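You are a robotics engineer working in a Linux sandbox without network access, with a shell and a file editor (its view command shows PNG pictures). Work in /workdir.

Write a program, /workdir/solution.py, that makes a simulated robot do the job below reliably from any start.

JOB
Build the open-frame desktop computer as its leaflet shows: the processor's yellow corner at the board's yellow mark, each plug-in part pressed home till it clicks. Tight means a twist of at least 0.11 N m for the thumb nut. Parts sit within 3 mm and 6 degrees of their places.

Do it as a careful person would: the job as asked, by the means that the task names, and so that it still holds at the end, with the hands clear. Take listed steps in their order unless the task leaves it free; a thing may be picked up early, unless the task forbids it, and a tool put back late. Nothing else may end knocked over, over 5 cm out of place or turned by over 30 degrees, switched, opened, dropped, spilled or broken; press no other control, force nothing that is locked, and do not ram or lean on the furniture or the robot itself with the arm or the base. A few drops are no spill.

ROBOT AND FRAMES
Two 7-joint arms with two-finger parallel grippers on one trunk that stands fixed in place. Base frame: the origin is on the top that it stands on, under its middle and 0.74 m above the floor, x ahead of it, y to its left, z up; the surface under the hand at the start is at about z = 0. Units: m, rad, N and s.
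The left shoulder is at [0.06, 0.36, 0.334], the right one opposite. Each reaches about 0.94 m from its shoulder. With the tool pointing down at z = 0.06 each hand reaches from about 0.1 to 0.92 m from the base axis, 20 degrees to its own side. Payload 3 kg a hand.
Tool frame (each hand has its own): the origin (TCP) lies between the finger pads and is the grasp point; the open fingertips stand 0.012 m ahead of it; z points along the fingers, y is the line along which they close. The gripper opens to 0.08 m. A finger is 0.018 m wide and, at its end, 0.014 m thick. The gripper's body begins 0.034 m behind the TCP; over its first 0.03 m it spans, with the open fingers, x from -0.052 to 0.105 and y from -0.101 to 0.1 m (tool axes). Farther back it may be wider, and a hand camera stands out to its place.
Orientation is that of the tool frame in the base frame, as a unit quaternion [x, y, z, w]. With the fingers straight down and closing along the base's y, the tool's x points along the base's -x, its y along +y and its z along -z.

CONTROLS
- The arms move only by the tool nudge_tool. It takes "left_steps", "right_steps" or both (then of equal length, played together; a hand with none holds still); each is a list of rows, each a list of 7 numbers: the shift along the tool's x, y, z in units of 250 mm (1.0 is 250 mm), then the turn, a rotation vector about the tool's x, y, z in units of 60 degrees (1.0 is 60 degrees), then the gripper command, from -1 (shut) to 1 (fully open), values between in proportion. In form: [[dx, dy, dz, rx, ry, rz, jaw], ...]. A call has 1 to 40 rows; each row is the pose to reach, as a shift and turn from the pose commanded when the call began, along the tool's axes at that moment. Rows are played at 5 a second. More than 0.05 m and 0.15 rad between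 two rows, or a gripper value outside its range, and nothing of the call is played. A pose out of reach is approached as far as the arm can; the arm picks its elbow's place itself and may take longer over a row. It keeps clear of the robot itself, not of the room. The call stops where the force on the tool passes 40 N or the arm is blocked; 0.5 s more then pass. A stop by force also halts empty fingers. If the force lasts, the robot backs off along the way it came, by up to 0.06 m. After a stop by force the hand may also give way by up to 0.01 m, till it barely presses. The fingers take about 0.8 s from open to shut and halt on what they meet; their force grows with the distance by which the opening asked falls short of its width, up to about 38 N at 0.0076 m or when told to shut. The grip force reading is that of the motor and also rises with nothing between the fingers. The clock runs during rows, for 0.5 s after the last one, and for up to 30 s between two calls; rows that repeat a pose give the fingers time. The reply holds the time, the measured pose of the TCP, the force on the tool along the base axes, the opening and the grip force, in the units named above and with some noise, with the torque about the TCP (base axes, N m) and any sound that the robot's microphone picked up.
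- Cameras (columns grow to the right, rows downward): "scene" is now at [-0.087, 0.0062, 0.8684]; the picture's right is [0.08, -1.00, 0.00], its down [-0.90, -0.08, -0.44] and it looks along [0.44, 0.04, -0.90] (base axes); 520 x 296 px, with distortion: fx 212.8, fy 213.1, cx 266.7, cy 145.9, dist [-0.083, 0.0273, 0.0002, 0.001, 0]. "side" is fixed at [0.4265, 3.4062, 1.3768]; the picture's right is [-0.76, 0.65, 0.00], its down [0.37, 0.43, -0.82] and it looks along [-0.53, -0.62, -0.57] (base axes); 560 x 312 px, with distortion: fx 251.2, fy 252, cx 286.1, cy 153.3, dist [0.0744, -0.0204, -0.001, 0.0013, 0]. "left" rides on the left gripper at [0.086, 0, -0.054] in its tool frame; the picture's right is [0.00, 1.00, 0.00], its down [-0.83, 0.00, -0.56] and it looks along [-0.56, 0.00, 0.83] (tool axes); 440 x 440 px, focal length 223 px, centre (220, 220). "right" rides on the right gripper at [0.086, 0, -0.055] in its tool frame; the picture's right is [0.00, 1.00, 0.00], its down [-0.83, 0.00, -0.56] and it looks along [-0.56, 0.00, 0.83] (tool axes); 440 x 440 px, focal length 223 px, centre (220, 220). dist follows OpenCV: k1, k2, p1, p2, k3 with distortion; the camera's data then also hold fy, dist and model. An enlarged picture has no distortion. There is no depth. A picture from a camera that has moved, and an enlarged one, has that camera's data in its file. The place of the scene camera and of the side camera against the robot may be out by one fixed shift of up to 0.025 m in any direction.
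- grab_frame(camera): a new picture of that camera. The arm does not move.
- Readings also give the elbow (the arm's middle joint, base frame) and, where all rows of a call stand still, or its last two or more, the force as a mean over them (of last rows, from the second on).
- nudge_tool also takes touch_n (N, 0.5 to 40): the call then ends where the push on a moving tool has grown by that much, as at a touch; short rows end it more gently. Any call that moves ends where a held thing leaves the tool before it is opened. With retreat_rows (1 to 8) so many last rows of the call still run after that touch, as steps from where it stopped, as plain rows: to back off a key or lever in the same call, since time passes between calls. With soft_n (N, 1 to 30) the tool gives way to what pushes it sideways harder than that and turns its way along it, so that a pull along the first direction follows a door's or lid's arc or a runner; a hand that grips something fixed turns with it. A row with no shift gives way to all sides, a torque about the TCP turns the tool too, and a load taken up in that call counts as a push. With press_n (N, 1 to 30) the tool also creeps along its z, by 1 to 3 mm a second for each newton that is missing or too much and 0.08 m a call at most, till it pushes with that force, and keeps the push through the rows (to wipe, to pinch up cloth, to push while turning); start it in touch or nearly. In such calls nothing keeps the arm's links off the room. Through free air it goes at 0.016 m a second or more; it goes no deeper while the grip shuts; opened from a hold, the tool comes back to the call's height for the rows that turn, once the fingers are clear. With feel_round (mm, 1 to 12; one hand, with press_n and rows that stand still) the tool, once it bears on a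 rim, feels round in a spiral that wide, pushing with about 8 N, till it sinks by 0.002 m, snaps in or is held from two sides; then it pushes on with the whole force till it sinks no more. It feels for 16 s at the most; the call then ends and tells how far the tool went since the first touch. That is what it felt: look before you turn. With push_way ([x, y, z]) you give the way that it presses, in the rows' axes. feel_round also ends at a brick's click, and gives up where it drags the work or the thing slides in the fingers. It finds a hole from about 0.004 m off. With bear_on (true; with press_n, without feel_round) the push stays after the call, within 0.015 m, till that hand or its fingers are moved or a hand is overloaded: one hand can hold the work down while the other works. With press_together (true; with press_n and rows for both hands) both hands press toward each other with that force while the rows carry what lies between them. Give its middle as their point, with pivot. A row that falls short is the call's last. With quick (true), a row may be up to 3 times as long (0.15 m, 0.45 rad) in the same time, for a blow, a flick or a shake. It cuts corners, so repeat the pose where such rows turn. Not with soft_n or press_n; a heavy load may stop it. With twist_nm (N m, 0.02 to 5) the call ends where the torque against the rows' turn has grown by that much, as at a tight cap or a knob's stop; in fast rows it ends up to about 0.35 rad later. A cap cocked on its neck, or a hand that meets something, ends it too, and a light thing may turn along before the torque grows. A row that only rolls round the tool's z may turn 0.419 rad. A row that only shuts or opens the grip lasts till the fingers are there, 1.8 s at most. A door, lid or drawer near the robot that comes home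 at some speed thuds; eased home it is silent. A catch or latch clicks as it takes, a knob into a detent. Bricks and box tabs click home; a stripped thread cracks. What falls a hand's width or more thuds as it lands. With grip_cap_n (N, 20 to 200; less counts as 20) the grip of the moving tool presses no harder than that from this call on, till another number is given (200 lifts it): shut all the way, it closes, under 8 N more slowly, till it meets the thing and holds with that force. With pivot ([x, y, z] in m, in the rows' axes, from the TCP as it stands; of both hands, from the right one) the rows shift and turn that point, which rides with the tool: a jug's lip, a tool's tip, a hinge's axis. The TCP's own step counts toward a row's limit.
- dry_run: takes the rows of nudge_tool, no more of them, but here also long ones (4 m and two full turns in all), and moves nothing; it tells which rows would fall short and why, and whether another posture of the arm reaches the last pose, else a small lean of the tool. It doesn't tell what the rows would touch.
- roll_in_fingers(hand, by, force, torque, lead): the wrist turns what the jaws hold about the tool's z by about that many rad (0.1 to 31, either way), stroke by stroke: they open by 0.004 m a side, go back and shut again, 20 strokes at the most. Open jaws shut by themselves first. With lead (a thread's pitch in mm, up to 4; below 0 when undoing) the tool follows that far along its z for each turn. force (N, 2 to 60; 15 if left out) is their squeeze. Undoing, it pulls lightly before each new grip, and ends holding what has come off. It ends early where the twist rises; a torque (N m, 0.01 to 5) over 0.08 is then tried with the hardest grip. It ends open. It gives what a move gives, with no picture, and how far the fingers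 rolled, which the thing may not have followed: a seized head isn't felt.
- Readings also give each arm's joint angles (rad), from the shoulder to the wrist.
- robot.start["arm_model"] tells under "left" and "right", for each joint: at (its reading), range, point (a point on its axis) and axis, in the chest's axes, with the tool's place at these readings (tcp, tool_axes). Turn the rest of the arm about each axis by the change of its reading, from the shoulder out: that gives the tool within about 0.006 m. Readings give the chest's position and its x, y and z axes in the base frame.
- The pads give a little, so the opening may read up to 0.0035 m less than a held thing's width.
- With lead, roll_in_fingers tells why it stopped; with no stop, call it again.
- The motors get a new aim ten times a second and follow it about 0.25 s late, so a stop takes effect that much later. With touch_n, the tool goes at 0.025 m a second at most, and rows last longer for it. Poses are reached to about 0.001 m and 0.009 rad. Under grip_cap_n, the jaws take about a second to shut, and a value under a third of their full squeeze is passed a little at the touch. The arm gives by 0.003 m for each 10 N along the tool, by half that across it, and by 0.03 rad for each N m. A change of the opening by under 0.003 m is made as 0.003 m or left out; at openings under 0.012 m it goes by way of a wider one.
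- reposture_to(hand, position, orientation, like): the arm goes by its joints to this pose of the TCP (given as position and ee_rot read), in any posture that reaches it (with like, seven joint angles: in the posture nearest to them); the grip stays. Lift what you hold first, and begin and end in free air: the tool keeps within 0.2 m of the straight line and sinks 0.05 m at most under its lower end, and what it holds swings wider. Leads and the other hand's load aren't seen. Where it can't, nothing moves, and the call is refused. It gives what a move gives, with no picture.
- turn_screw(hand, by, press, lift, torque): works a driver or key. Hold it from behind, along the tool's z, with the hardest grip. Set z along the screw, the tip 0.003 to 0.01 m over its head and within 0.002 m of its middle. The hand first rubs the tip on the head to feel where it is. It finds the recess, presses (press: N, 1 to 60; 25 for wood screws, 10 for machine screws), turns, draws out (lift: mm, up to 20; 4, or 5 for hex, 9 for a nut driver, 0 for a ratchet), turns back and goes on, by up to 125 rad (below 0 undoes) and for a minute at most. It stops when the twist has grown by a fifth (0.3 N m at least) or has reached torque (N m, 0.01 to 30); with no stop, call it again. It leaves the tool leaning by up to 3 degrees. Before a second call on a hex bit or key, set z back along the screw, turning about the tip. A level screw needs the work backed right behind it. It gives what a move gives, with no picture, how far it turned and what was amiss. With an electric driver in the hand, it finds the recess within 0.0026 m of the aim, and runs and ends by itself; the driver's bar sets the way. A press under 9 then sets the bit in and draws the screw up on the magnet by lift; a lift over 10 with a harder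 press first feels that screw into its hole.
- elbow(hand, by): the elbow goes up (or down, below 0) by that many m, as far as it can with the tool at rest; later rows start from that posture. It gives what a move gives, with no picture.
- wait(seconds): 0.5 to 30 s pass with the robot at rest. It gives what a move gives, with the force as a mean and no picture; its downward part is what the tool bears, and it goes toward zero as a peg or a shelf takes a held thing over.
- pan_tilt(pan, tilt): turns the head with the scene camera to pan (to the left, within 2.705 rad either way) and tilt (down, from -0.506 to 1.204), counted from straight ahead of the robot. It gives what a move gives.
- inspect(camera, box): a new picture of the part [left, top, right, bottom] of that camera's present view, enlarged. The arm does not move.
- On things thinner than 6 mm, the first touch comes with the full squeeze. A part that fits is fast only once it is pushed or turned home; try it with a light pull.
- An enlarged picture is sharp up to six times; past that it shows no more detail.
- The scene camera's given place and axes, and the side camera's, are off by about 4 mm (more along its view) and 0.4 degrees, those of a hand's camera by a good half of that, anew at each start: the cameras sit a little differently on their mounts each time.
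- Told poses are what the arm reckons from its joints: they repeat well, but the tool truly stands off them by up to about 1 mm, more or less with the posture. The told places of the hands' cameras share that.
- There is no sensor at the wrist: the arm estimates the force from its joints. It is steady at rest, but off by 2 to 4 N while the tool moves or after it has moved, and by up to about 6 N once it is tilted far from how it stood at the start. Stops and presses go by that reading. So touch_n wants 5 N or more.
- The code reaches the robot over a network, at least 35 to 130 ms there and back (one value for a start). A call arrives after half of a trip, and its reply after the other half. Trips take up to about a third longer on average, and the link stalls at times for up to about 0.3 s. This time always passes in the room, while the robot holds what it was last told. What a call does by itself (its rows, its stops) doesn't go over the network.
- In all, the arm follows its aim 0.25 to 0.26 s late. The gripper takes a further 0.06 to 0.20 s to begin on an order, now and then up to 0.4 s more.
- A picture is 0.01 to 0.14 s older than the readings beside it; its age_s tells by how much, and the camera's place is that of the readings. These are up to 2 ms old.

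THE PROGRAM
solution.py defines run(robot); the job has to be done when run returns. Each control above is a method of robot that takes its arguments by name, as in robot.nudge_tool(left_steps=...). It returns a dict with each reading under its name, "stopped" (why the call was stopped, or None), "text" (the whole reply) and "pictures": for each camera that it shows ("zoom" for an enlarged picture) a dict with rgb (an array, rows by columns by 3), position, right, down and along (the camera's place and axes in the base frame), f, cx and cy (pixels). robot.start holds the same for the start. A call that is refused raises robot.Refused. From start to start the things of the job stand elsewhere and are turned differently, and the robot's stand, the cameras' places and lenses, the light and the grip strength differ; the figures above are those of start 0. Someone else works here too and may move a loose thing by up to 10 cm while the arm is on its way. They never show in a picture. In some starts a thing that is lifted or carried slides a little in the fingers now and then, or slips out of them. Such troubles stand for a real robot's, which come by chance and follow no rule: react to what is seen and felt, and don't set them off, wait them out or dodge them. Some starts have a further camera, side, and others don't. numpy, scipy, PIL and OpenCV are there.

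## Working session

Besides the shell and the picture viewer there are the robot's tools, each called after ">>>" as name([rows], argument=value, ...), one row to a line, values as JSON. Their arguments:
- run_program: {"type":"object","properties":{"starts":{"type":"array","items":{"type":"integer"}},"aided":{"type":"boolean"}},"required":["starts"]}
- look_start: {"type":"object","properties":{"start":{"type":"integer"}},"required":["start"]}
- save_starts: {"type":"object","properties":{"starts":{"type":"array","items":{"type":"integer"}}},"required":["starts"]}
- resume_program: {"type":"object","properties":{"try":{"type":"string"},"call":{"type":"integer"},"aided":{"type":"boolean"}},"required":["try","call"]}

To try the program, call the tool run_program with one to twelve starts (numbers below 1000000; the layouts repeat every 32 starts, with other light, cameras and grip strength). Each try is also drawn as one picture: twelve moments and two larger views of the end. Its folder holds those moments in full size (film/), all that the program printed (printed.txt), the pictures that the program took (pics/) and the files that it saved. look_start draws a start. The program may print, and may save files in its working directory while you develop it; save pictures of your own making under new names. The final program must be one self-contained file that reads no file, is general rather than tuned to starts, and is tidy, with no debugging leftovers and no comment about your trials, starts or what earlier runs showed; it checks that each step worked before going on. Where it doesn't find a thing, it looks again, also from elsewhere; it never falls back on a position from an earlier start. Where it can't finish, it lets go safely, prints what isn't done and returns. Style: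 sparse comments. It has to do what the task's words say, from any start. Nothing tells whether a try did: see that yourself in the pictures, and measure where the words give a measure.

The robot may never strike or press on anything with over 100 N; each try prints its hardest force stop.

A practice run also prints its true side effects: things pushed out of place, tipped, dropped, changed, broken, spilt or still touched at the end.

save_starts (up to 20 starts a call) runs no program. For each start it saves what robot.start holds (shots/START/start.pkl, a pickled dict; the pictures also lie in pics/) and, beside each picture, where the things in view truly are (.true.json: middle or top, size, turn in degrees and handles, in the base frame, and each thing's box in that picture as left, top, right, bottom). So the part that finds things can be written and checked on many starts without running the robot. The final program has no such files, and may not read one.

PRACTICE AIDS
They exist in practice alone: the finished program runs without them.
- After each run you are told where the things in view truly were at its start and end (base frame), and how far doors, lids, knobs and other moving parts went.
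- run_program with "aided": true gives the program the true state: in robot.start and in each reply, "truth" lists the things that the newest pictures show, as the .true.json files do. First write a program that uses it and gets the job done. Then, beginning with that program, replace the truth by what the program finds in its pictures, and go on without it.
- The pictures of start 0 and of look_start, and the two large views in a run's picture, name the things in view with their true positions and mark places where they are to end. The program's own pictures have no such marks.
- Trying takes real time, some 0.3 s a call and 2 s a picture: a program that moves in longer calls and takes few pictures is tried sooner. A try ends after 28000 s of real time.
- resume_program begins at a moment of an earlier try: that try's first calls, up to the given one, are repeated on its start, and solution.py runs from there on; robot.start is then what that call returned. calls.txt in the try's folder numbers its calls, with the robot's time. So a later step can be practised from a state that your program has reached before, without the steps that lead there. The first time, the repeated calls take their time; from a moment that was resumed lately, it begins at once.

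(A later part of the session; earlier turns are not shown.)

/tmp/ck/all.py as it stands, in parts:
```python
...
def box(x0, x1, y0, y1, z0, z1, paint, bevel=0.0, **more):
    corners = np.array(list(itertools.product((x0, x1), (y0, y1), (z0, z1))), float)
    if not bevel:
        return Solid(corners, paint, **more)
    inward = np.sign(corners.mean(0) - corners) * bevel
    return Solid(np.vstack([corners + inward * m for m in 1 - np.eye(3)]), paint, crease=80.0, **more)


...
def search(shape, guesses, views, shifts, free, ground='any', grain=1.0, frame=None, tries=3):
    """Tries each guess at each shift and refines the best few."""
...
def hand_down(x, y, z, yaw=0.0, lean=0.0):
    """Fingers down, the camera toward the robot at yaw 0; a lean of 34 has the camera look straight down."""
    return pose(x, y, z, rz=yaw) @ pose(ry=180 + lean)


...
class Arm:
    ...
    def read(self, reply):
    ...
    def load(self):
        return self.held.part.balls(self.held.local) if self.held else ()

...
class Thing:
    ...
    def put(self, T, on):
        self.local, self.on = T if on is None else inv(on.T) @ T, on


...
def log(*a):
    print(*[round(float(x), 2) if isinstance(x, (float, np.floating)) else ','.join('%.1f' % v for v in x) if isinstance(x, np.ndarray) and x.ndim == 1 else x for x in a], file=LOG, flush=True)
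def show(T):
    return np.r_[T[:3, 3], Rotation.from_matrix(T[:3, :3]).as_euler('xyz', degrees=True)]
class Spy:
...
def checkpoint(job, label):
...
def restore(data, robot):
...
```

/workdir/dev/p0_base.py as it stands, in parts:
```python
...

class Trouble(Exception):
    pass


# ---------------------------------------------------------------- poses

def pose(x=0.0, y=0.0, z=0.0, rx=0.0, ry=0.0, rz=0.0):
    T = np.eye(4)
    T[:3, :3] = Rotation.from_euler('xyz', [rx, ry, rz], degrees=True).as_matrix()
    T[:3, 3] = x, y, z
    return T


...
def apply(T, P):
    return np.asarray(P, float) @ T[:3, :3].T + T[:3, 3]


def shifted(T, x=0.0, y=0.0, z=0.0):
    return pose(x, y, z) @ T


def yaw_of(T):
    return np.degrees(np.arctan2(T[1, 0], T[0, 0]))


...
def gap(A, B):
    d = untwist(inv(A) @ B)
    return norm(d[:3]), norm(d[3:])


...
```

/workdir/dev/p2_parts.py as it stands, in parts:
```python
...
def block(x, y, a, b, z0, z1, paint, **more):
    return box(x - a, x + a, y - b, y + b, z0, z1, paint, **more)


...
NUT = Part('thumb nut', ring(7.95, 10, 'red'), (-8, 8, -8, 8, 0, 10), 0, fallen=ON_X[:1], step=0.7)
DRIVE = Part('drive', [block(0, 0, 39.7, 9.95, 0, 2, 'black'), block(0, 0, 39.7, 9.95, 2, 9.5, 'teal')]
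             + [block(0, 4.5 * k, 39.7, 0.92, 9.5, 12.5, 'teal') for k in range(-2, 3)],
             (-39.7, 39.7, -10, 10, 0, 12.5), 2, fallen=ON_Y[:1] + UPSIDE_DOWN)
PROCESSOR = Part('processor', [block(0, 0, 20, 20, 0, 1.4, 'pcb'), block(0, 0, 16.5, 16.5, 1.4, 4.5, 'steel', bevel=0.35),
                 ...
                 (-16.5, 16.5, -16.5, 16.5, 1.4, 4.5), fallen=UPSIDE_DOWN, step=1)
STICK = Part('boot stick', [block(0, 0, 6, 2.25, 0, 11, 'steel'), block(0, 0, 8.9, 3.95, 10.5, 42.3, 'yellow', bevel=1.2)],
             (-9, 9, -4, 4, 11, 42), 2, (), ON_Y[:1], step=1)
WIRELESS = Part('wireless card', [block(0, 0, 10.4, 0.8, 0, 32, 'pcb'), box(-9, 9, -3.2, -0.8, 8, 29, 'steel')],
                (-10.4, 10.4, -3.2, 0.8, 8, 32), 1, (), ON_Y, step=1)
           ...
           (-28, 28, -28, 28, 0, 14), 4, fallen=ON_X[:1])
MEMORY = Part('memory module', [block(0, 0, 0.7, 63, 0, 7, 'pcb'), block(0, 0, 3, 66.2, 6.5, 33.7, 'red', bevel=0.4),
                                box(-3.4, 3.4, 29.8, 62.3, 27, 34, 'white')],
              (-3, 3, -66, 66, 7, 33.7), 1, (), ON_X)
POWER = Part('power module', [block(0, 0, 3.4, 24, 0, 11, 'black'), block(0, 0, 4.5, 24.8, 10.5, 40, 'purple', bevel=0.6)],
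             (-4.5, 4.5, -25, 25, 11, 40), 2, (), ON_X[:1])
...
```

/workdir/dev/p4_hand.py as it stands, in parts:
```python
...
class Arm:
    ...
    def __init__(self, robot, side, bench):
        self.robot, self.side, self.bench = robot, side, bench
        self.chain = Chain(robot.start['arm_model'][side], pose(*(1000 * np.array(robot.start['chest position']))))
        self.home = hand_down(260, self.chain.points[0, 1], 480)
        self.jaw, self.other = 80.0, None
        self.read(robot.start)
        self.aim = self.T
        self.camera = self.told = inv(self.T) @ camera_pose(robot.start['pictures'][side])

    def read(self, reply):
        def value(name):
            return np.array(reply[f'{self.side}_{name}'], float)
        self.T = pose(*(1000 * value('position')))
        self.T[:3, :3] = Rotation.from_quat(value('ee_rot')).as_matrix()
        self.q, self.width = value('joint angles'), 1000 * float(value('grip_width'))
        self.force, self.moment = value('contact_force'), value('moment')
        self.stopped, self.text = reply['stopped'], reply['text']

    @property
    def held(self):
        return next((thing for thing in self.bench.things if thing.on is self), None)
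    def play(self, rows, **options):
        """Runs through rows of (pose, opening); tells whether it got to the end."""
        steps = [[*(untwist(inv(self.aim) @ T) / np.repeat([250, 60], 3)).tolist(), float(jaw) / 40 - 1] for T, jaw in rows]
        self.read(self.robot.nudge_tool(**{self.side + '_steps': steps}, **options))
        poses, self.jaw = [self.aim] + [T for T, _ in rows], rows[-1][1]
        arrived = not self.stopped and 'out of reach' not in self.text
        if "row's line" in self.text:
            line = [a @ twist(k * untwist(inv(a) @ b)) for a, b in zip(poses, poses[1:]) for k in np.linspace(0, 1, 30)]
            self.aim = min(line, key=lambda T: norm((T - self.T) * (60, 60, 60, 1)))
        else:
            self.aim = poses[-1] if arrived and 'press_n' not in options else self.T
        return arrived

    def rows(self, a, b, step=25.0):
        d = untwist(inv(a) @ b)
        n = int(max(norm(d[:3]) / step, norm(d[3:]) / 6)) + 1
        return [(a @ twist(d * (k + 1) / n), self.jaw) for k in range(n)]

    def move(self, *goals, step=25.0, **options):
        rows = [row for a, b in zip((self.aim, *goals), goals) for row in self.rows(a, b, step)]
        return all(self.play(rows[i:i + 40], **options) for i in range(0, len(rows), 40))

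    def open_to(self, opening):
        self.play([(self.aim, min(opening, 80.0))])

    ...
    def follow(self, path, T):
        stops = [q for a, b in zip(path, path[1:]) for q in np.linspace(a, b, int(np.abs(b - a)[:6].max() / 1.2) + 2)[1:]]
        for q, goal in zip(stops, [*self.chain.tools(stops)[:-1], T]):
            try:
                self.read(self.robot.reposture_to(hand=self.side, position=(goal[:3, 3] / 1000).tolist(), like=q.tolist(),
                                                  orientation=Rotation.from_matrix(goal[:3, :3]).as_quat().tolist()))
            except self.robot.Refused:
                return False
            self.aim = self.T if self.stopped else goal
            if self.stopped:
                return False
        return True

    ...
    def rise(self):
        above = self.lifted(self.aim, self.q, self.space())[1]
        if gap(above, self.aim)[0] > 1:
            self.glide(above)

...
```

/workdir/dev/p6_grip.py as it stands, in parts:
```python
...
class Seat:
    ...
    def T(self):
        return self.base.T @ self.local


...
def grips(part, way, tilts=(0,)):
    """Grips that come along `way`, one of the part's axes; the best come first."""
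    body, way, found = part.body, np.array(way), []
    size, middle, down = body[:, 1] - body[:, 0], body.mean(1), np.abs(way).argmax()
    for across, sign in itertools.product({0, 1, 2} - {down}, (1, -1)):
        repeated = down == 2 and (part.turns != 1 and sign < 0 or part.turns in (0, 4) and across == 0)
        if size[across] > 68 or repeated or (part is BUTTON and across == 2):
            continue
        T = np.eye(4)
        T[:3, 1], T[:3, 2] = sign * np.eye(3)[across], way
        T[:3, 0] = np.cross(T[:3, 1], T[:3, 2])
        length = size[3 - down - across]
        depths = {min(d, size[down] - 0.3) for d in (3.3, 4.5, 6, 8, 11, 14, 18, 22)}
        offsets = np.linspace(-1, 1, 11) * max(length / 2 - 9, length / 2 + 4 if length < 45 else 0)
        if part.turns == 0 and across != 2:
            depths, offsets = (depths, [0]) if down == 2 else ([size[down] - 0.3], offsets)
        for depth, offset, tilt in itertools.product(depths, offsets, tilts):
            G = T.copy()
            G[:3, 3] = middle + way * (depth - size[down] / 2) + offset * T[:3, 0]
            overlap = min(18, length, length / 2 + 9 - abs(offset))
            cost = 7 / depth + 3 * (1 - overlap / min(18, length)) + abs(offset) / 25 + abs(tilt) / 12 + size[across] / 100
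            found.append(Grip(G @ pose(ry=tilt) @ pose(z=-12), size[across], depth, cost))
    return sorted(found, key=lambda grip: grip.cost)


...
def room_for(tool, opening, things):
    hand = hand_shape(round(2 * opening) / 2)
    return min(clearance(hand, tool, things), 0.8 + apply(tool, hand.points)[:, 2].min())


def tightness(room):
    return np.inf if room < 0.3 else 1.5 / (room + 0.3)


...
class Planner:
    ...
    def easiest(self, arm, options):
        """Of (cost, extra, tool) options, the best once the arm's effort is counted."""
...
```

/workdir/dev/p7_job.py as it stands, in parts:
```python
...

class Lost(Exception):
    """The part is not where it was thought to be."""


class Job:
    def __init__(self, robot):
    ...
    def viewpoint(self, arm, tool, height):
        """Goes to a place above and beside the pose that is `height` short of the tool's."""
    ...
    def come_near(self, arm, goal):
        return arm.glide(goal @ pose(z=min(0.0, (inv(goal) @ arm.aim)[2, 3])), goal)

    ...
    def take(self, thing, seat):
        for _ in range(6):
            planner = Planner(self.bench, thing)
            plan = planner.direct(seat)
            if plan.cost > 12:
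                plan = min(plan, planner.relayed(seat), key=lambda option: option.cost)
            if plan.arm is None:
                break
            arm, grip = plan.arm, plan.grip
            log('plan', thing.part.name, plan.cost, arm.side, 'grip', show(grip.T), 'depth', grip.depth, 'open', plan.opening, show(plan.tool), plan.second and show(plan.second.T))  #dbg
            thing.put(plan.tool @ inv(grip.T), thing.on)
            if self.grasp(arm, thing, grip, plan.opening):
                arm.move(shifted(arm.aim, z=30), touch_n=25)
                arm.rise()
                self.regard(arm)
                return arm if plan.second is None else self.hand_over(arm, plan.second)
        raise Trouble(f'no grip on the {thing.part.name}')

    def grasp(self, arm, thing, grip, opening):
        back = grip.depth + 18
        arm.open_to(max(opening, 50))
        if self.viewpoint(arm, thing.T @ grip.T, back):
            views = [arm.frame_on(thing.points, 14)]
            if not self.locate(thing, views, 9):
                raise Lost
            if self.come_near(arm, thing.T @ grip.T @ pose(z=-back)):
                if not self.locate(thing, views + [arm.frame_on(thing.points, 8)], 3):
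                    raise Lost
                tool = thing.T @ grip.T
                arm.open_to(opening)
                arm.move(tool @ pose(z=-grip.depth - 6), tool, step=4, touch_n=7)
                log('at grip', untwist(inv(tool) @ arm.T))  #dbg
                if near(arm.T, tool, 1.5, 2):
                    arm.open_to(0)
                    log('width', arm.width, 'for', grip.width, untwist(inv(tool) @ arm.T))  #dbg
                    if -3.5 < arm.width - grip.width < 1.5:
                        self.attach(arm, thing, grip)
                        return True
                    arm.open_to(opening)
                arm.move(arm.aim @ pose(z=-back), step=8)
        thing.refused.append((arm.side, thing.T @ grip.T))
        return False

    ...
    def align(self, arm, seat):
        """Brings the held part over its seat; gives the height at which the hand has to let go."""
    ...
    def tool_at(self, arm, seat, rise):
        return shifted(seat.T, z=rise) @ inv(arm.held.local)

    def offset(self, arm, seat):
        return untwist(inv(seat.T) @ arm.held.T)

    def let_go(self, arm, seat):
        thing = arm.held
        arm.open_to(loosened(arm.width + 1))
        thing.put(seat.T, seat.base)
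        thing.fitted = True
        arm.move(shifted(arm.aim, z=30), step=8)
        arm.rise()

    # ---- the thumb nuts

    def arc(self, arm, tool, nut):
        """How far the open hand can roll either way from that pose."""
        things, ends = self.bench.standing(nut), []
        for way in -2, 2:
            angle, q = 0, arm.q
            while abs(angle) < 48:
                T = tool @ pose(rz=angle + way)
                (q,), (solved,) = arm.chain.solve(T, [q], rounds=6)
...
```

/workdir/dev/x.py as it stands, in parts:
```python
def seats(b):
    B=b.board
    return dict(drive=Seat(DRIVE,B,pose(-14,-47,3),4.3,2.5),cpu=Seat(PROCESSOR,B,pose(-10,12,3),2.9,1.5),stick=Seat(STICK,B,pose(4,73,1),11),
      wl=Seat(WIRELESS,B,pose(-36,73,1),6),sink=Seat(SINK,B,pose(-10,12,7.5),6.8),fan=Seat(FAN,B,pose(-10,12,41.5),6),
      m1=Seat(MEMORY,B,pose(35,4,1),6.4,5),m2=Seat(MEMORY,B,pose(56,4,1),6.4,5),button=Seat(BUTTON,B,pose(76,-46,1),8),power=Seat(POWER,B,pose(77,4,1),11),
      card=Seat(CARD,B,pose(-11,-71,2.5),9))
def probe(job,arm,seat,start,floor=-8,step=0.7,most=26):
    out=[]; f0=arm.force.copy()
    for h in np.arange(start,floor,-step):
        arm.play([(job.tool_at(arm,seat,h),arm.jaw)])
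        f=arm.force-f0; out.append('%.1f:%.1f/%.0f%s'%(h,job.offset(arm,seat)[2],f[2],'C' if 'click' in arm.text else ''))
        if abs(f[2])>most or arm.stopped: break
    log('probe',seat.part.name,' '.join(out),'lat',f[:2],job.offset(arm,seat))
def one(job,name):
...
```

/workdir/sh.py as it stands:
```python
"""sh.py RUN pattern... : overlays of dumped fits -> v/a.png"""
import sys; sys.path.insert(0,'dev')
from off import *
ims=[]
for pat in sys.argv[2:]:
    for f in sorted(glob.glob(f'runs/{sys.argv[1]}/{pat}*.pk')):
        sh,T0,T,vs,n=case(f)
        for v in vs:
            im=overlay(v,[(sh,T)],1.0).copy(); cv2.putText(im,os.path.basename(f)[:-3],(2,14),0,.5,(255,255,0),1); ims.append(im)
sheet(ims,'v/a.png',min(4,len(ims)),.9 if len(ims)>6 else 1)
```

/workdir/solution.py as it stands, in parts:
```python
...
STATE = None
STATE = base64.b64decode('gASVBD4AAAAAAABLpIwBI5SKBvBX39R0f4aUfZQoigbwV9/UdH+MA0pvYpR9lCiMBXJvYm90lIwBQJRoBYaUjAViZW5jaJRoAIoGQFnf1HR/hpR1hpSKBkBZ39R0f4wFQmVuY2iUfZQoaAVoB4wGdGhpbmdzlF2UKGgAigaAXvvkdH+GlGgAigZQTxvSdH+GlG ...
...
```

View /workdir/v/a.png

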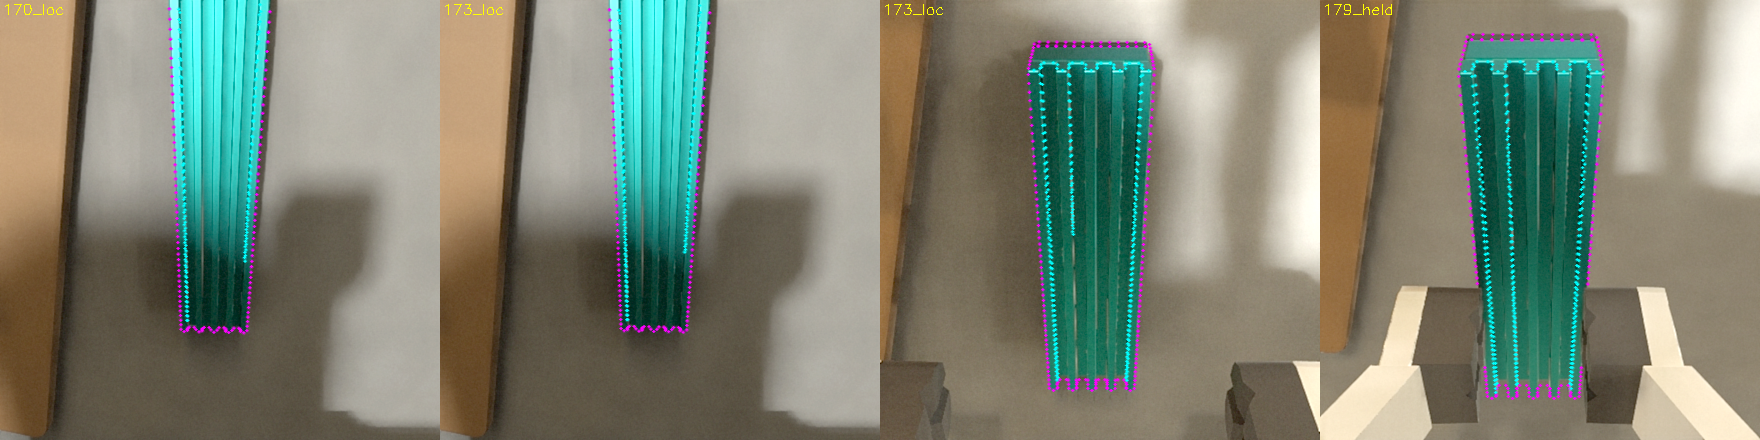

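```bash
cd /workdir && python3 - <<'E'
import json,glob
seen={}
for f in glob.glob('shots/*/pics/*.true.json'):
    d=json.load(open(f))
    for t in (d if isinstance(d,list) else d.get('things',[])):
        seen.setdefault(t['name'],[]).append((t.get('size'),t.get('middle',[0,0,0])[2]))
for k,v in seen.items(): print(k,v[:2])
E
sed -n '2353,2362p' runs/025_start0/full.txt | cut -c1-250; grep -n -B3 -A3 'left the tool' runs/025_start0/full.txt | cut -c1-200 | head; grep -E '^#(17[4-9]|18[0-2])' runs/025_start0/full.txt | cut -c1-260
```

```text
open computer frame [([0.215, 0.215, 0.038], 0), ([0.215, 0.215, 0.038], 0)]
main board [([0.17, 0.17, 0.033], 0), ([0.17, 0.17, 0.033], 0)]
brass spacer [([0.012, 0.012, 0.014], 0), ([0.012, 0.012, 0.014], 0)]
processor [([0.04, 0.04, 0.005], 0), ([0.04, 0.04, 0.005], 0)]
thumb nut [([0.016, 0.016, 0.01], 0), ([0.016, 0.016, 0.01], 0)]
memory module [([0.006, 0.133, 0.034], 0), ([0.006, 0.133, 0.034], 0)]
graphics card [([0.152, 0.019, 0.07], 0), ([0.152, 0.019, 0.07], 0)]
power module [([0.009, 0.05, 0.04], 0), ([0.009, 0.05, 0.04], 0)]
drive module [([0.08, 0.02, 0.013], 0), ([0.08, 0.02, 0.013], 0)]
heat sink [([0.056, 0.085, 0.04], 0), ([0.056, 0.085, 0.04], 0)]
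cooling fan [([0.056, 0.056, 0.014], 0), ([0.056, 0.056, 0.014], 0)]
computer leaflet [([0.42, 0.193, 0.265], 0), ([0.42, 0.193, 0.265], 0)]
processor block [([0.032, 0.052, 0.014], 0), ([0.032, 0.052, 0.014], 0)]
card holder [([0.23, 0.235, 0.02], 0), ([0.23, 0.235, 0.02], 0)]
wireless card [([0.021, 0.004, 0.032], 0), ([0.021, 0.004, 0.032], 0)]
boot stick [([0.018, 0.008, 0.042], 0), ([0.018, 0.008, 0.042], 0)]
power button module [([0.016, 0.016, 0.026], 0), ([0.016, 0.016, 0.026], 0)]
right_finger_force: 38.2
right_joint angles: [0.834, 0.515, 0.021, 2.126, -0.017, 0.499, 0.897]
right_elbow: [0.212, -0.1898, 0.5679]
right joints allow a turn about the tool's z of: [1.745, -5.236]
chest position: [0.0, 0.0, 0.3341]
chest axes: [[1.0, 0.0, 0.0001], [0.0, 1.0, 0.0], [-0.0001, 0.0, 1.0]]
head pan, tilt: [-0.002, 1.051]
heard: snap
#291 nudge_tool {'right_steps': ([0.0, 0.0, 0.003, 0.0, 0.0, 0.0, -1.0], 1)} 
t: 341.0
309-chest position: [0.0, 0.0, 0.3341]
310-chest axes: [[1.0, 0.0001, 0.0], [-0.0001, 1.0, 0.0], [0.0, 0.0, 1.0]]
311-head pan, tilt: [-0.002, 1.051]
312:stopped (right hand): the held thing left the tool; the commanded pose is now the measured one
313-#182 reposture_to {'hand': 'right', 'position': [0.3181343670892986, 0.16650445175261328, 0.11758598382601886], 'like': [1.1112184614629987, 0.4304979007800471, 0.004305181361175463, 2.08102845561
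314-t: 236.2
315-left_position: [0.26, 0.3601, 0.4802]
#174 nudge_tool {'right_steps': ([0.0, 0.0, 0.0, 0.0, 0.0, 0.0, -0.1], 1)} 
#175 nudge_tool {'right_steps': ([-0.001, -0.0, 0.087, -0.0, 0.006, 0.0, -0.1], 7), 'touch_n': 7} 
#176 nudge_tool {'right_steps': ([0.0, 0.0, 0.0, 0.0, 0.0, 0.0, -1.0], 1)} 
#177 nudge_tool {'right_steps': ([0.001, 0.0, -0.12, 0.0, 0.0, 0.0, -1.0], 2), 'touch_n': 25} 
#178 reposture_to {'hand': 'right', 'position': [0.5191788819980199, -0.19996280079922577, 0.06329864456014048], 'like': [0.34935473021346847, 0.35535161250891667, -0.011555614099322641, 2.4313059837348594, 0.0397417192407444, 0.3542476475554328, 1.60254067482
#179 inspect {'camera': 'right', 'box': [130.24371652878392, 166.0877063955029, 309.7562834712161, 345.60027333793505]} 
#180 reposture_to {'hand': 'right', 'position': [0.5270338974520913, -0.013760421180279167, 0.13980433473548315], 'like': [0.7157857400703325, 0.3336889121904319, -0.07391497012003198, 2.23095225240701, 0.034692208250953434, 0.4100979397808992, 0.6252543667859
#181 reposture_to {'hand': 'right', 'position': [0.3181343670892986, 0.16650445175261328, 0.11758598382601886], 'like': [1.1112184614629987, 0.4304979007800471, 0.004305181361175463, 2.0810284556111083, -0.008439899214850756, 0.6364267171056808, -0.42691908451
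#182 reposture_to {'hand': 'right', 'position': [0.3181343670892986, 0.16650445175261328, 0.11758598382601886], 'like': [1.1112184614629987, 0.4304979007800471, 0.004305181361175463, 2.0810284556111083, -0.008439899214850756, 0.6364267171056808, -0.42691908451
```

```bash
cd /workdir && ls runs/025_start0/*base.pk; python3 sh.py 025_start0 "26*_base" "3[0-9]*_base"
```

```text
runs/025_start0/186_base.pk
runs/025_start0/234_base.pk
runs/025_start0/267_base.pk
runs/025_start0/322_base.pk
```

View /workdir/v/a.png

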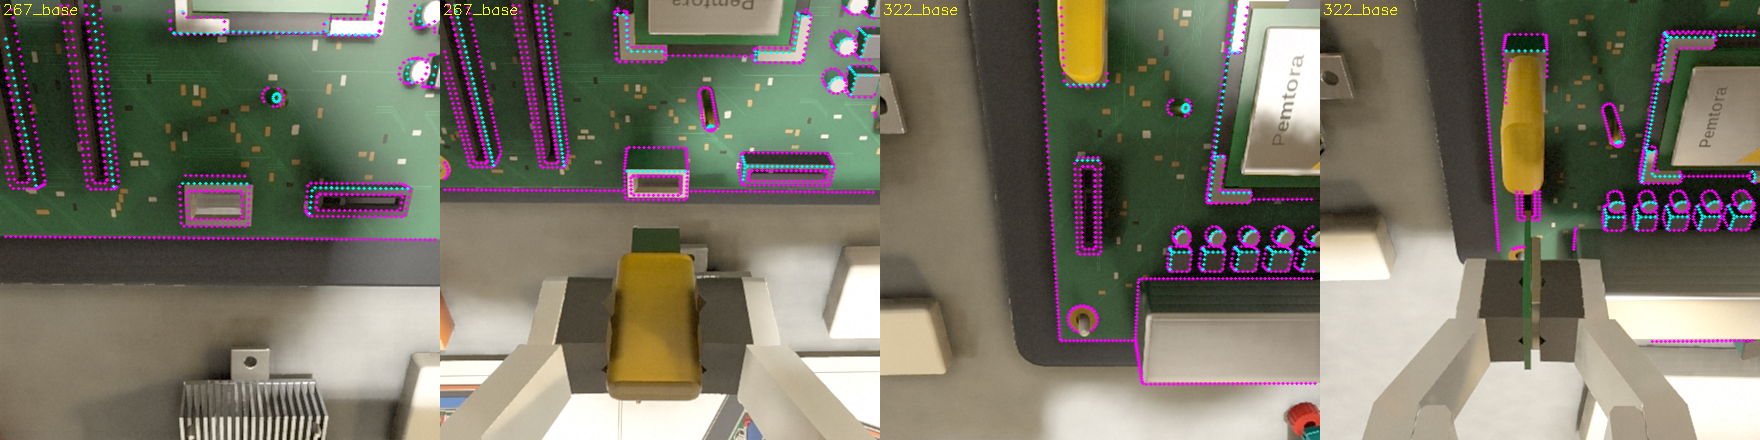

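```bash
cd /workdir && cat > tr.py <<'E'
import sys,re,numpy as np
run,side,a,b=sys.argv[1],sys.argv[2],int(sys.argv[3]),int(sys.argv[4]); k=int(sys.argv[5]) if len(sys.argv)>5 else 1
for blk in open(f'runs/{run}/full.txt').read().split('\n#'):
    m=re.match(r'#?(\d+) (\w+)',blk)
    if m and a<=int(m[1])<=b and (int(m[1])-a)%k==0 and side+'_position' in blk:
        g=lambda n: np.array(eval(re.search(side+'_'+n+r': (.*)',blk)[1]))
        print(m[1],m[2][:5],(g('position')*1000).round(1),g('contact_force'),g('moment'),g('grip_width')*1000,'SNAP' if 'heard' in blk else '')
E
python3 tr.py 025_start0 right 269 300 2
```

```text
269 nudge [435.1  71.8  75.9] [-0.4  1.1  0.5] [-0.17 -0.14 -0.01] 17.4 
271 nudge [435.1  71.4  74.9] [-0.2 -0.1  0.5] [-0.06 -0.18  0.05] 17.4 
273 nudge [434.8  72.   73.3] [-0.3  0.4  0.7] [-0.14 -0.17  0.07] 17.4 
275 nudge [434.8  72.4  73.4] [-3.3  1.9  3.5] [ 0.05 -0.29  0.05] 17.4 
277 nudge [434.8  72.5  72.5] [-3.3  2.1  4.3] [ 0.01 -0.23  0.04] 17.4 
279 nudge [434.8  72.5  71.3] [-2.8  1.8  5.5] [ 0.02 -0.2   0.08] 17.4 
281 nudge [434.7  72.6  70.5] [-3.5  0.7  8. ] [ 0.   -0.16  0.08] 17.4 
283 nudge [434.8  72.5  69.7] [-3.   0.4  8.3] [-0.03 -0.15  0.1 ] 17.4 
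285 nudge [435.2  72.5  69. ] [-3.6 -0.3 10.3] [-0.04 -0.13  0.11] 17.4 
287 nudge [435.2  72.6  68.5] [-4.1 -0.6 12.5] [-0.09 -0.13  0.1 ] 17.4 
289 nudge [435.   72.6  67.9] [-4.8 -1.7 14.7] [-0.09 -0.09  0.11] 17.4 
291 nudge [434.9  72.8  64.1] [-3.4  1.2  8.3] [-0.05 -0.18  0.09] 17.4 
293 nudge [435.   72.8  63.8] [-4.6  0.  11.9] [-0.11 -0.17  0.08] 17.4 
295 nudge [435.   72.8  63.8] [-5.3 -0.7 14. ] [-0.11 -0.15  0.08] 17.4 
297 nudge [435.   72.8  63.7] [-5.9 -1.5 16.6] [-0.12 -0.13  0.06] 17.4 
299 nudge [435.1  73.   63.6] [-7.3 -3.3 21.1] [-0.15 -0.08  0.07] 17.4 
```

```bash
cd /workdir && grep -hE '^(locate|base|offset)' runs/017_start0/log.txt runs/024_start0/log.txt | cut -c1-110 | head -60
```

```text
locate spacer 0.59 187.0,209.9,0.4,0.1,0.1,90.0 moved 0.3,1.4,0.3,-0.1,0.1,0.0
locate spacer 0.65 187.1,209.8,0.8,0.3,0.2,90.0 moved 0.1,-0.1,0.4,-0.0,0.1,0.0
base 0.62 -0.7,2.2,1.4,-0.0,0.1,-0.2 rise 0.0
offset -0.1,0.2,28.0,-0.0,-0.3,0.2
offset 0.6,0.6,-0.6,0.2,0.0,0.0
locate spacer 0.53 515.1,215.0,-0.1,-0.0,0.0,-45.0 moved -0.4,0.7,-0.1,0.0,0.0,0.0
locate spacer 0.58 515.1,215.7,0.9,-0.0,0.1,-45.0 moved 0.0,0.7,1.0,0.1,0.1,0.0
base 0.7 0.6,0.7,-0.5,-0.1,-0.0,0.4 rise 0.0
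offset -0.4,-0.4,27.6,0.0,-0.3,-0.3
offset -0.2,0.4,0.1,0.0,-0.3,-0.3
locate spacer 0.66 186.4,147.8,-0.5,-0.0,0.2,-0.0 moved -0.9,2.7,-0.5,-0.0,0.2,0.0
locate spacer 0.71 186.2,147.8,0.5,-0.1,0.1,-0.0 moved -0.2,0.0,1.0,-0.1,-0.1,-0.0
base 0.64 -1.5,1.6,-0.8,0.1,0.0,-0.4 rise 0.0
offset 0.6,0.1,27.8,-0.1,-0.0,-0.1
offset 0.4,-0.1,0.0,-0.1,-0.0,-0.1
locate spacer 0.69 545.2,465.0,0.2,-0.1,0.1,-0.0 moved -0.8,1.8,0.1,-0.1,0.1,0.0
locate spacer 0.54 545.0,465.7,0.8,-0.1,0.1,-0.0 moved -0.2,0.7,0.7,0.0,-0.0,-0.0
base 0.64 1.4,0.1,-0.4,-0.1,0.0,0.3 rise 0.0
offset -0.3,-0.2,28.1,0.1,-0.2,0.2
offset 0.2,0.0,1.0,0.1,-0.2,0.2
locate main board 0.63 346.6,329.4,24.0,-0.3,-0.4,-91.9 moved -0.2,1.9,1.1,-0.4,0.3,0.2
locate main board 0.56 346.5,329.6,23.7,-0.2,-0.6,-92.0 moved -0.1,0.3,-0.3,-0.2,-0.1,-0.1
base 0.92 0.4,0.4,1.6,-0.1,0.1,0.0 rise 0.0
offset -0.6,-0.8,13.9,0.1,0.1,-0.2
offset -0.2,-0.2,-0.8,0.5,-0.2,-0.1
locate thumb nut 0.6 344.2,473.2,-1.4,-0.0,0.0,0.0 moved -0.1,2.5,-1.5,-0.0,0.0,0.0
locate thumb nut 0.57 343.8,473.6,0.4,0.0,-0.0,0.0 moved -0.4,0.4,1.8,0.0,-0.1,-0.0
base 0.37 -0.2,-1.8,-1.1,0.0,0.0,0.0 rise 0.0
offset 0.0,0.2,11.1,0.1,-0.3,0.2
offset 0.1,-0.3,8.9,-0.1,-0.0,0.2
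locate thumb nut 0.6 344.3,473.2,-1.5,-0.0,0.0,0.0 moved -0.0,2.5,-1.6,-0.0,0.0,0.0
locate thumb nut 0.56 343.9,473.7,0.3,0.0,-0.0,0.0 moved -0.4,0.5,1.8,0.0,-0.0,-0.0
base 0.63 0.1,0.1,-0.4,0.0,0.0,-0.2 rise 0.0
offset 0.3,-0.3,2.9,0.0,-0.1,0.2
locate thumb nut 0.67 587.9,469.3,-0.5,0.0,0.0,-0.0 moved 0.2,1.6,-0.5,0.0,0.0,-0.0
locate thumb nut 0.66 587.5,469.5,1.0,-0.0,-0.0,-0.0 moved -0.4,0.2,1.5,-0.0,-0.0,-0.0
base 0.51 0.4,1.1,-1.0,-0.0,0.0,0.2 rise 0.0
offset -0.6,0.2,4.9,0.1,-0.1,-0.0
locate thumb nut 0.63 395.9,430.0,-1.7,0.0,0.0,10.0 moved 0.1,2.7,-1.7,0.0,0.0,-0.0
locate thumb nut 0.58 395.3,430.5,0.5,0.0,-0.0,10.0 moved -0.6,0.5,2.1,0.0,-0.0,-0.0
base 0.44 -1.4,-0.4,0.3,0.0,0.0,0.6 rise 0.0
offset 0.1,0.5,3.3,0.1,-0.0,-0.2
```

```bash
cd /workdir && python3 - <<'E'
def sub(p,*pairs):
    s=open(p).read()
    for a,b in pairs:
        assert s.count(a)==1,(p,a,s.count(a)); s=s.replace(a,b)
    open(p,'w').write(s)
open('dev/ed.py','w').write('''def sub(p,*pairs):
    p='/workdir/dev/'+p; s=open(p).read()
    for a,b in pairs:
        assert s.count(a)==1,(p,a,s.count(a)); s=s.replace(a,b)
    open(p,'w').write(s)
def cut(p,a,b,new):
    p='/workdir/dev/'+p; s=open(p).read(); i=s.index(a); j=s.index(b,i) if b else len(s)
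    open(p,'w').write(s[:i]+new+s[j:])
''')
sub('dev/p2_parts.py',
("""[block(0, 0, 39.7, 9.95, 0, 2, 'black'), block(0, 0, 39.7, 9.95, 2, 9.5, 'teal')]
             + [block(0, 4.5 * k, 39.7, 0.92, 9.5, 12.5, 'teal') for k in range(-2, 3)],
             (-39.7, 39.7, -10, 10, 0, 12.5)""","""[block(0, 0, 40, 10, 0, 2, 'black'), block(0, 0, 40, 10, 2, 10, 'teal')]
             + [block(0, 4.54 * k, 40, 0.92, 10, 13, 'teal') for k in range(-2, 3)],
             (-40, 40, -10, 10, 0, 13)"""),
("block(0, 0, 8.9, 3.95, 10.5, 42.3,","block(0, 0, 9, 4, 10.5, 42.2,"),
("block(0, 0, 10.4, 0.8, 0, 32","block(0, 0, 10.5, 0.8, 0, 32"),
("block(0, 0, 3, 66.2, 6.5, 33.7, 'red'","block(0, 0, 3, 66.5, 6.5, 33.8, 'red'"),
("box(-3.4, 3.4, 29.8","box(-3.25, 3.25, 29.8"),
("block(0, 0, 4.5, 24.8, 10.5","block(0, 0, 4.5, 25, 10.5"),
)
sub('dev/p0_base.py',("class Trouble(Exception):\n    pass\n",'class Trouble(Exception):\n    pass\n\n\nclass Lost(Exception):\n    """The thing given is not where it was thought to be."""\n'))
sub('dev/p4_hand.py',
("self.jaw, self.other = 80.0, None","self.jaw, self.other, self.clicks = 80.0, None, 0"),
("""        self.stopped, self.text = reply['stopped'], reply['text']
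""","""        self.stopped, self.text = reply['stopped'], reply['text']
        self.clicks += any(line.startswith('heard') and ('snap' in line or 'click' in line) for line in self.text.split('\\n'))
"""),
("""else self.T
        return arrived
""","""else self.T
        self.check_hold()
        return arrived

    def check_hold(self):
        if self.held and self.jaw == 0 and (self.width < 0.7 or 'left the tool' in self.text):
            raise Lost(self.held)
"""),
("""            self.aim = self.T if self.stopped else goal
""","""            self.aim = self.T if self.stopped else goal
            self.check_hold()
"""))
sub('dev/p6_grip.py',("(3.3, 4.5, 6, 8, 11, 14, 18, 22)","(3.3, 4.5, 5.5, 6.5, 8, 11, 14, 18, 22)"),("cost = 7 / depth +","cost = 16 / depth +"),("abs(offset) / 25","abs(offset) / 20"))
sub('dev/p7_job.py',('''class Lost(Exception):
    """The part is not where it was thought to be."""


''',''),("""9):
                raise Lost""","""9):
                raise Lost(thing)"""),("""3):
                    raise Lost""","""3):
                    raise Lost(thing)"""),("plan.cost > 12","plan.cost > 16"),
("""    # ---- the thumb nuts
""","""    def push(self, arm, rest, most):
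        \"\"\"Pushes down by steps until it clicks or the force has grown from `rest` by `most`.\"\"\"
        clicks = arm.clicks
        for _ in range(20):
            log('push', arm.T[2, 3], arm.force[2] - rest)  #dbg
            if arm.clicks > clicks or arm.force[2] - rest > most or not arm.move(shifted(arm.aim, z=-1.5), step=1):
                break

    def ease(self, arm):
        arm.move(shifted(arm.aim, z=max(0.0, arm.T[2, 3] - arm.aim[2, 3])))

    def press(self, thing, most):
        \"\"\"Presses on the part's top with shut fingers; gives how far above its place that top ended.\"\"\"
        planner = Planner(self.bench, thing)
        top = apply(thing.T, (*thing.part.body[:2].mean(1), thing.part.body[2, 1] + 12))
        tools = [hand_down(*top, yaw_of(thing.T) + yaw) for yaw in range(0, 360, 30)]
        options = [(tightness(room_for(tool, 0, planner.things)), None, tool) for tool in tools]
        (_, _, tool), arm = min(((planner.easiest(arm, options), arm) for arm in self.bench.arms),
                                key=lambda pair: pair[0][0] + 0.002 * gap(pair[1].T, thing.T)[0])
        log('press', thing.part.name, arm.side, show(tool))  #dbg
        self.viewpoint(arm, tool, 25)
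        arm.open_to(0)
        self.come_near(arm, shifted(tool, z=25))
        arm.move(shifted(tool, z=10), step=8)
        rest, clicks = arm.force[2], arm.clicks
        arm.move(shifted(tool, z=-3), step=2, touch_n=6)
        if arm.clicks == clicks:
            self.push(arm, rest, most)
        height = arm.T[2, 3] - tool[2, 3]
        log('pressed', height, arm.clicks - clicks)  #dbg
        arm.move(shifted(tool, z=25), step=8)
        arm.rise()
        return height

    # ---- the thumb nuts
"""))
E
python3 - <<'E'
s=open('/workdir/dev/x.py').read()
s=s.replace("4.3,2.5)","4.3,2.8)")
s=s[:s.index('def one')]+'''def one(job,name,press=0):
    b=job.bench; s=seats(b)[name]; t=[t for t in b.things if t.part is s.part and not t.fitted][0]
    arm=job.take(t,s); rise=job.align(arm,s)
    arm.move(job.tool_at(arm,s,s.mouth+8),job.tool_at(arm,s,s.mouth+2),step=8); log('offset',job.offset(arm,s))
    rest,c=arm.force[2],arm.clicks
    arm.move(job.tool_at(arm,s,rise or -3),touch_n=7,step=2); log('offset',job.offset(arm,s))
    if not rise and arm.clicks==c: job.push(arm,rest,28); log('offset',job.offset(arm,s))
    job.ease(arm)
    job.let_go(arm,s)
    if rise or press: job.press(t,28)
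    checkpoint(job,name)
def level(t): T=t.T; t.put(pose(*T[:3,3],rz=yaw_of(T)),t.on)
'''
open('/workdir/dev/x.py','w').write(s)
E
cat dev/x.py > dev/m4.py; cat >> dev/m4.py <<'E'
def run(robot):
    robot=Spy(robot)
    try:
        job=restore(STATE,robot); b=job.bench; level(b.board)
        for a in b.arms: a.clicks=0
        for n in 'drive cpu stick wl sink fan m1 m2'.split(): one(job,n)
    except Exception: log(traceback.format_exc()); print('EXC')
E
python3 mk.py dev m4.py 017_start0 board
```

```text
try 017_start0 call 164
```

>>> resume_program(try="017_start0", call=164)

```text
start 0: the program ran to its end; ended at 537 s after 276 calls; force stops 1, the hardest at 40 N; side effects: none; picture: runs/026_start0/film.png
truly, at the start (base frame, m): open computer frame middle [0.363, 0.08, 0.019], turned -91.0 degrees; main board middle [0.346, 0.33, 0.036], turned -92.0 degrees; brass spacer middle [0.515, 0.217, 0.007], turned 65.0 degrees; brass spacer middle [0.544, 0.466, 0.007], turned 140.0 degrees; processor middle [0.53, 0.299, 0.002], turned 92.0 degrees; thumb nut middle [0.395, 0.43, 0.005], turned 117.0 degrees; thumb nut middle [0.587, 0.47, 0.005], turned 130.0 degrees; memory module middle [0.396, -0.092, 0.026], turned -90.0 degrees; memory module middle [0.396, -0.13, 0.026], turned -90.0 degrees; graphics card middle [0.158, -0.147, 0.01], turned 89.0 degrees; power module middle [0.421, -0.175, 0.029], turned -90.0 degrees; power button module middle [0.282, -0.291, 0.016], turned -79.0 degrees; drive module middle [0.516, -0.189, 0.007], turned -74.0 degrees; heat sink middle [0.541, 0.085, 0.02], turned -90.0 degrees; cooling fan middle [0.534, -0.063, 0.007], turned -91.0 degrees; computer leaflet middle [0.683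, 0.09, 0.133], turned -90.0 degrees
truly, at the end (base frame, m): open computer frame middle [0.363, 0.08, 0.019], turned -92.0 degrees; main board middle [0.363, 0.079, 0.042], turned -92.0 degrees; brass spacer middle [0.289, 0.158, 0.019], turned 142.0 degrees; processor middle [0.375, 0.088, 0.034], turned -92.0 degrees; thumb nut middle [0.331, 0.22, 0.005], turned -1.0 degrees; memory module middle [0.366, 0.043, 0.048], turned -91.0 degrees; memory module middle [0.366, 0.022, 0.048], turned -92.0 degrees; graphics card middle [0.158, -0.147, 0.01], turned 89.0 degrees; boot stick middle [0.436, 0.073, 0.053], turned -92.0 degrees; power module middle [0.42, -0.175, 0.029], turned -90.0 degrees; power button module middle [0.281, -0.291, 0.016], turned -81.0 degrees; drive module middle [0.316, 0.094, 0.038], turned 88.0 degrees; heat sink middle [0.375, 0.089, 0.056], turned -92.0 degrees; cooling fan middle [0.375, 0.089, 0.078], turned -92.0 degrees; card holder middle [0.36, -0.18, 0.01], turned -90.0 degrees; processor block middle [0.531, 0.17, 0.007], turned -90.0 degrees
```

```bash
cd /workdir && cat > lg.py <<'E'
"""lg.py RUN [skip-regex] [from-regex]: compact log"""
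import sys,re,glob
f=glob.glob(f'runs/{sys.argv[1]}*/log.txt')[0]; skip=sys.argv[2] if len(sys.argv)>2 else '^$'; on=len(sys.argv)<4; out=[]
for l in open(f):
    l=l.rstrip()
    on=on or re.search(sys.argv[3],l)
    if not on or re.search(skip,l): continue
    if l.startswith('push'):
        p=' %.1f/%.0f'%tuple(map(float,l.split()[1:3]))
        if out and out[-1].startswith('push'): out[-1]+=p
        else: out.append('push'+p)
    else: out.append(re.sub(r'nudge_tool |reposture_to |stopped \((left|right) hand\): |; the commanded pose is now the measured one','',l).replace('-0.0','0').replace('0.0,','0,')[:230])
print('\n'.join(out))
E
python3 lg.py 026 '^(locate|at grip|regard)'
```

```text
plan drive 6.88 right grip 12.4,0,19.5,180,0,180.0 depth 5.5 open 36.0 518.7,-201.1,19.5,180,0,106.4 None
width 18.9 for 20.0 -0.1,-0.2,0,-0.2,0.1,-0.2
base 0.5 0.1,0.6,-1.1,0,0,-0.5 rise 2.8
offset -0.3,0.7,6.9,-0.2,0.1,-0.2
offset -0.3,0.7,2.6,0,0.1,-0.2
press drive right 316.0,93.8,57.4,180,0,178.2
#198 {'touch_n': 6} z 58.1 F -1.1,0.7,1.7 Mz 0.08 w 0.0 stopped in row 7 (right hand): TOUCH (on line)
push 58.1/1 58.0/3 57.9/8 57.9/11 57.8/15 57.7/17
#204 {} z 56.6 F -4.7,-4.8,20.1 Mz 0.1 w 0.0 heard: snap
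push 56.6/20
pressed -0.84 1
== checkpoint drive call 206 t 261.3 real 35
plan processor 10.27 left grip 0,0,13.7,180,0,90.0 depth 2.8 open 49.0 531.0,296.2,13.7,-180,0,-178.2 None
width 31.8 for 33.0 0,0.4,-0.3,0.2,0,0.2
base 0.44 -1.3,-2.1,-0.4,0,0,0.3 rise 1.5
offset 0.1,-0.2,4.8,0.1,0.1,0.1
#230 {'touch_n': 7} z 49.0 F 1.2,-1.6,1.1 Mz 0.06 w 31.8 stopped in row 2 (left hand): TOUCH (on line)
offset -0.3,-0.2,3.1,0.1,0.1,0.2
press processor left 372.9,89.4,48.5,180,0,148.5
#240 {'touch_n': 6} z 51.0 F 1.3,-1.7,1.8 Mz 0.09 w 0.0 stopped in row 7 (left hand): TOUCH (on line)
push 51.0/1 50.6/5 50.5/8 50.4/11 50.3/16 50.3/18 50.3/20 50.2/26
#248 {} z 48.8 F 2.4,-1.5,1.0 Mz 0.02 w 4.8 stopped in row 2 (left hand): the force on the tool passed its limit at 40 N (the readings are from after the stop)
pressed 0.26 0
== checkpoint cpu call 250 t 316.9 real 66
plan boot stick 1.6 right grip 0,0,32.0,180,0,90.0 depth 22 open 34.0 384.8,-265.2,41.1,180,0,179.1 None
width 17.4 for 18.0 0.4,-0.3,0.1,-0.2,-0.2,0.1
base 0.45 -1.9,-0.9,0.2,0,0,-0.3 rise 0.0
offset -0.3,-0.7,12.6,-0.1,0,-0.2
#274 {'touch_n': 7} z 71.8 F 0.1,1.6,0.6 Mz 0.19 w 17.4 stopped in row 6 (right hand): TOUCH (on line)
offset 0.8,-0.4,9.3,-0.1,0,-0.2
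push 71.8/-1 71.8/3 71.4/5 69.9/6 69.3/9 68.7/12
#280 {} z 64.9 F -2.3,1.6,8.4 Mz 0.2 w 17.4 heard: snap
push 64.9/7
offset 1.0,-0.3,2.4,-0.1,-0.1,-0.2
== checkpoint stick call 284 t 355.6 real 92
plan wireless card 1.89 right grip 0,-1.2,26.0,180,0,0.0 depth 18 open 20.0 431.6,-266.0,35.0,180,0,-90.9 None
width 3.3 for 4.0 0,-0.5,0.4,-0.1,0,-0.1
base 0.44 -0.9,1.5,-0.4,0,0,0.2 rise 0.0
offset -0.9,0.1,8.1,0,0.1,0.1
#306 {'touch_n': 7} z 55.8 F 1.0,1.1,-1.0 Mz 0.06 w 3.3 heard: snap | stopped in row 6 (right hand): TOUCH (on line)
offset -0.3,-0.2,0.6,-0.2,0.1,0.1
== checkpoint wl call 310 t 385.6 real 110
plan heat sink 2.75 left grip 0,-7.6,24.0,180,0,90.0 depth 22 open 72.0 551.7,81.4,24.0,-180,0,179.5 None
width 55.9 for 56.0 0.1,0.4,0.1,0.1,-0.1,-0.1
base 0.45 0.2,-0.4,-0.1,0,0,0.2 rise 0.0
offset 0.1,-0.3,8.9,-0.1,0,0.2
#334 {'touch_n': 7} z 60.0 F 1.6,-2.4,-0.5 Mz 0.01 w 55.9 stopped in row 6 (left hand): TOUCH (on line)
offset -0.1,-0.5,0.2,-0.1,0,0.2
push 60.0/1 59.8/4 59.8/7 59.5/12 59.5/14 59.5/17
#340 {} z 58.5 F -0.8,0.6,18.0 Mz 0.01 w 55.9 heard: snap
push 58.5/19
offset 0,-1.1,-1.3,0,-0.6,0.2
== checkpoint sink call 344 t 425.4 real 137
plan fan 3.23 left grip 0,0,15.0,180,0,180.0 depth 11 open 72.0 535.3,-67.4,15.0,180,0,179.4 None
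width 55.1 for 56.0 -0.2,0.3,0.3,0.2,0,0.0
base 0.39 -0.7,-0.2,0.1,0,0,-0.1 rise 0.0
offset -0.3,0.2,8.4,0,0,0.0
#364 {'touch_n': 7} z 86.7 F -0.1,-0.5,0.0 Mz 0.01 w 55.1 stopped in row 6 (left hand): TOUCH (on line)
offset -0.5,0.1,1.9,-0.1,0,0.0
push 86.7/-1 86.6/2 86.5/8 86.5/10 86.4/16 86.3/19
#370 {} z 85.6 F -5.9,4.7,22.0 Mz 08 w 55.1 heard: snap
push 85.6/21
offset -0.4,0.1,0.8,-0.1,-0.1,-0.1
== checkpoint fan call 374 t 456.2 real 156
plan memory module 3.84 left grip 0,-34.2,31.7,180,0,-90.0 depth 14 open 22.0 363.4,-91.9,40.8,180,0,179.1 None
width 5.2 for 6.0 0.1,0,-0.2,-0.2,0,-0.2
base 0.48 1.1,-0.4,0.8,0,0,0.1 rise 0.0
offset 0,0.6,10.9,0.3,0,0.1
#394 {'touch_n': 7} z 73.4 F -0.4,0.5,-0.2 Mz 0.09 w 4.8 stopped in row 3 (left hand): TOUCH (on line)
offset 0.4,0.3,10.6,0.3,0.1,0.1
push 73.4/-6 73.4/-2 73.2/3 73.0/6 72.6/7
#399 {} z 71.6 F -5.0,4.8,17.6 Mz 0.07 w 4.8 heard: snap
push 71.6/12
offset -0.5,-0.2,8.4,-0.2,0,0.2
== checkpoint m1 call 403 t 486.5 real 178
plan memory module 8.52 left grip 0,0,42.4,180,0,-90.0 depth 3.3 open 22.0 397.0,-130.4,51.4,180,0,179.1 None
width 4.8 for 6.0 0.1,-0.2,0.2,0.1,-0.1,0.3
base 0.53 -0.6,0.4,-0.1,0,0,0.0 rise 5.0
offset 0,0.1,8.6,0.2,0.1,0.1
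offset 0.1,-0.1,5.1,0.2,0.1,0.1
press memory module left 365.4,22.2,76.2,180,0,88.6
#433 {'touch_n': 6} z 78.7 F 0.9,0.1,0.6 Mz 01 w 0.0 stopped in row 6 (left hand): TOUCH (on line)
push 78.7/1 78.7/3 78.6/8 78.1/10 78.0/15 78.0/18
#439 {} z 77.2 F -4.0,6.0,21.0 Mz 0.11 w 0.0 heard: snap
push 77.2/21
pressed 1.02 1
== checkpoint m2 call 440 t 536.8 real 214
```

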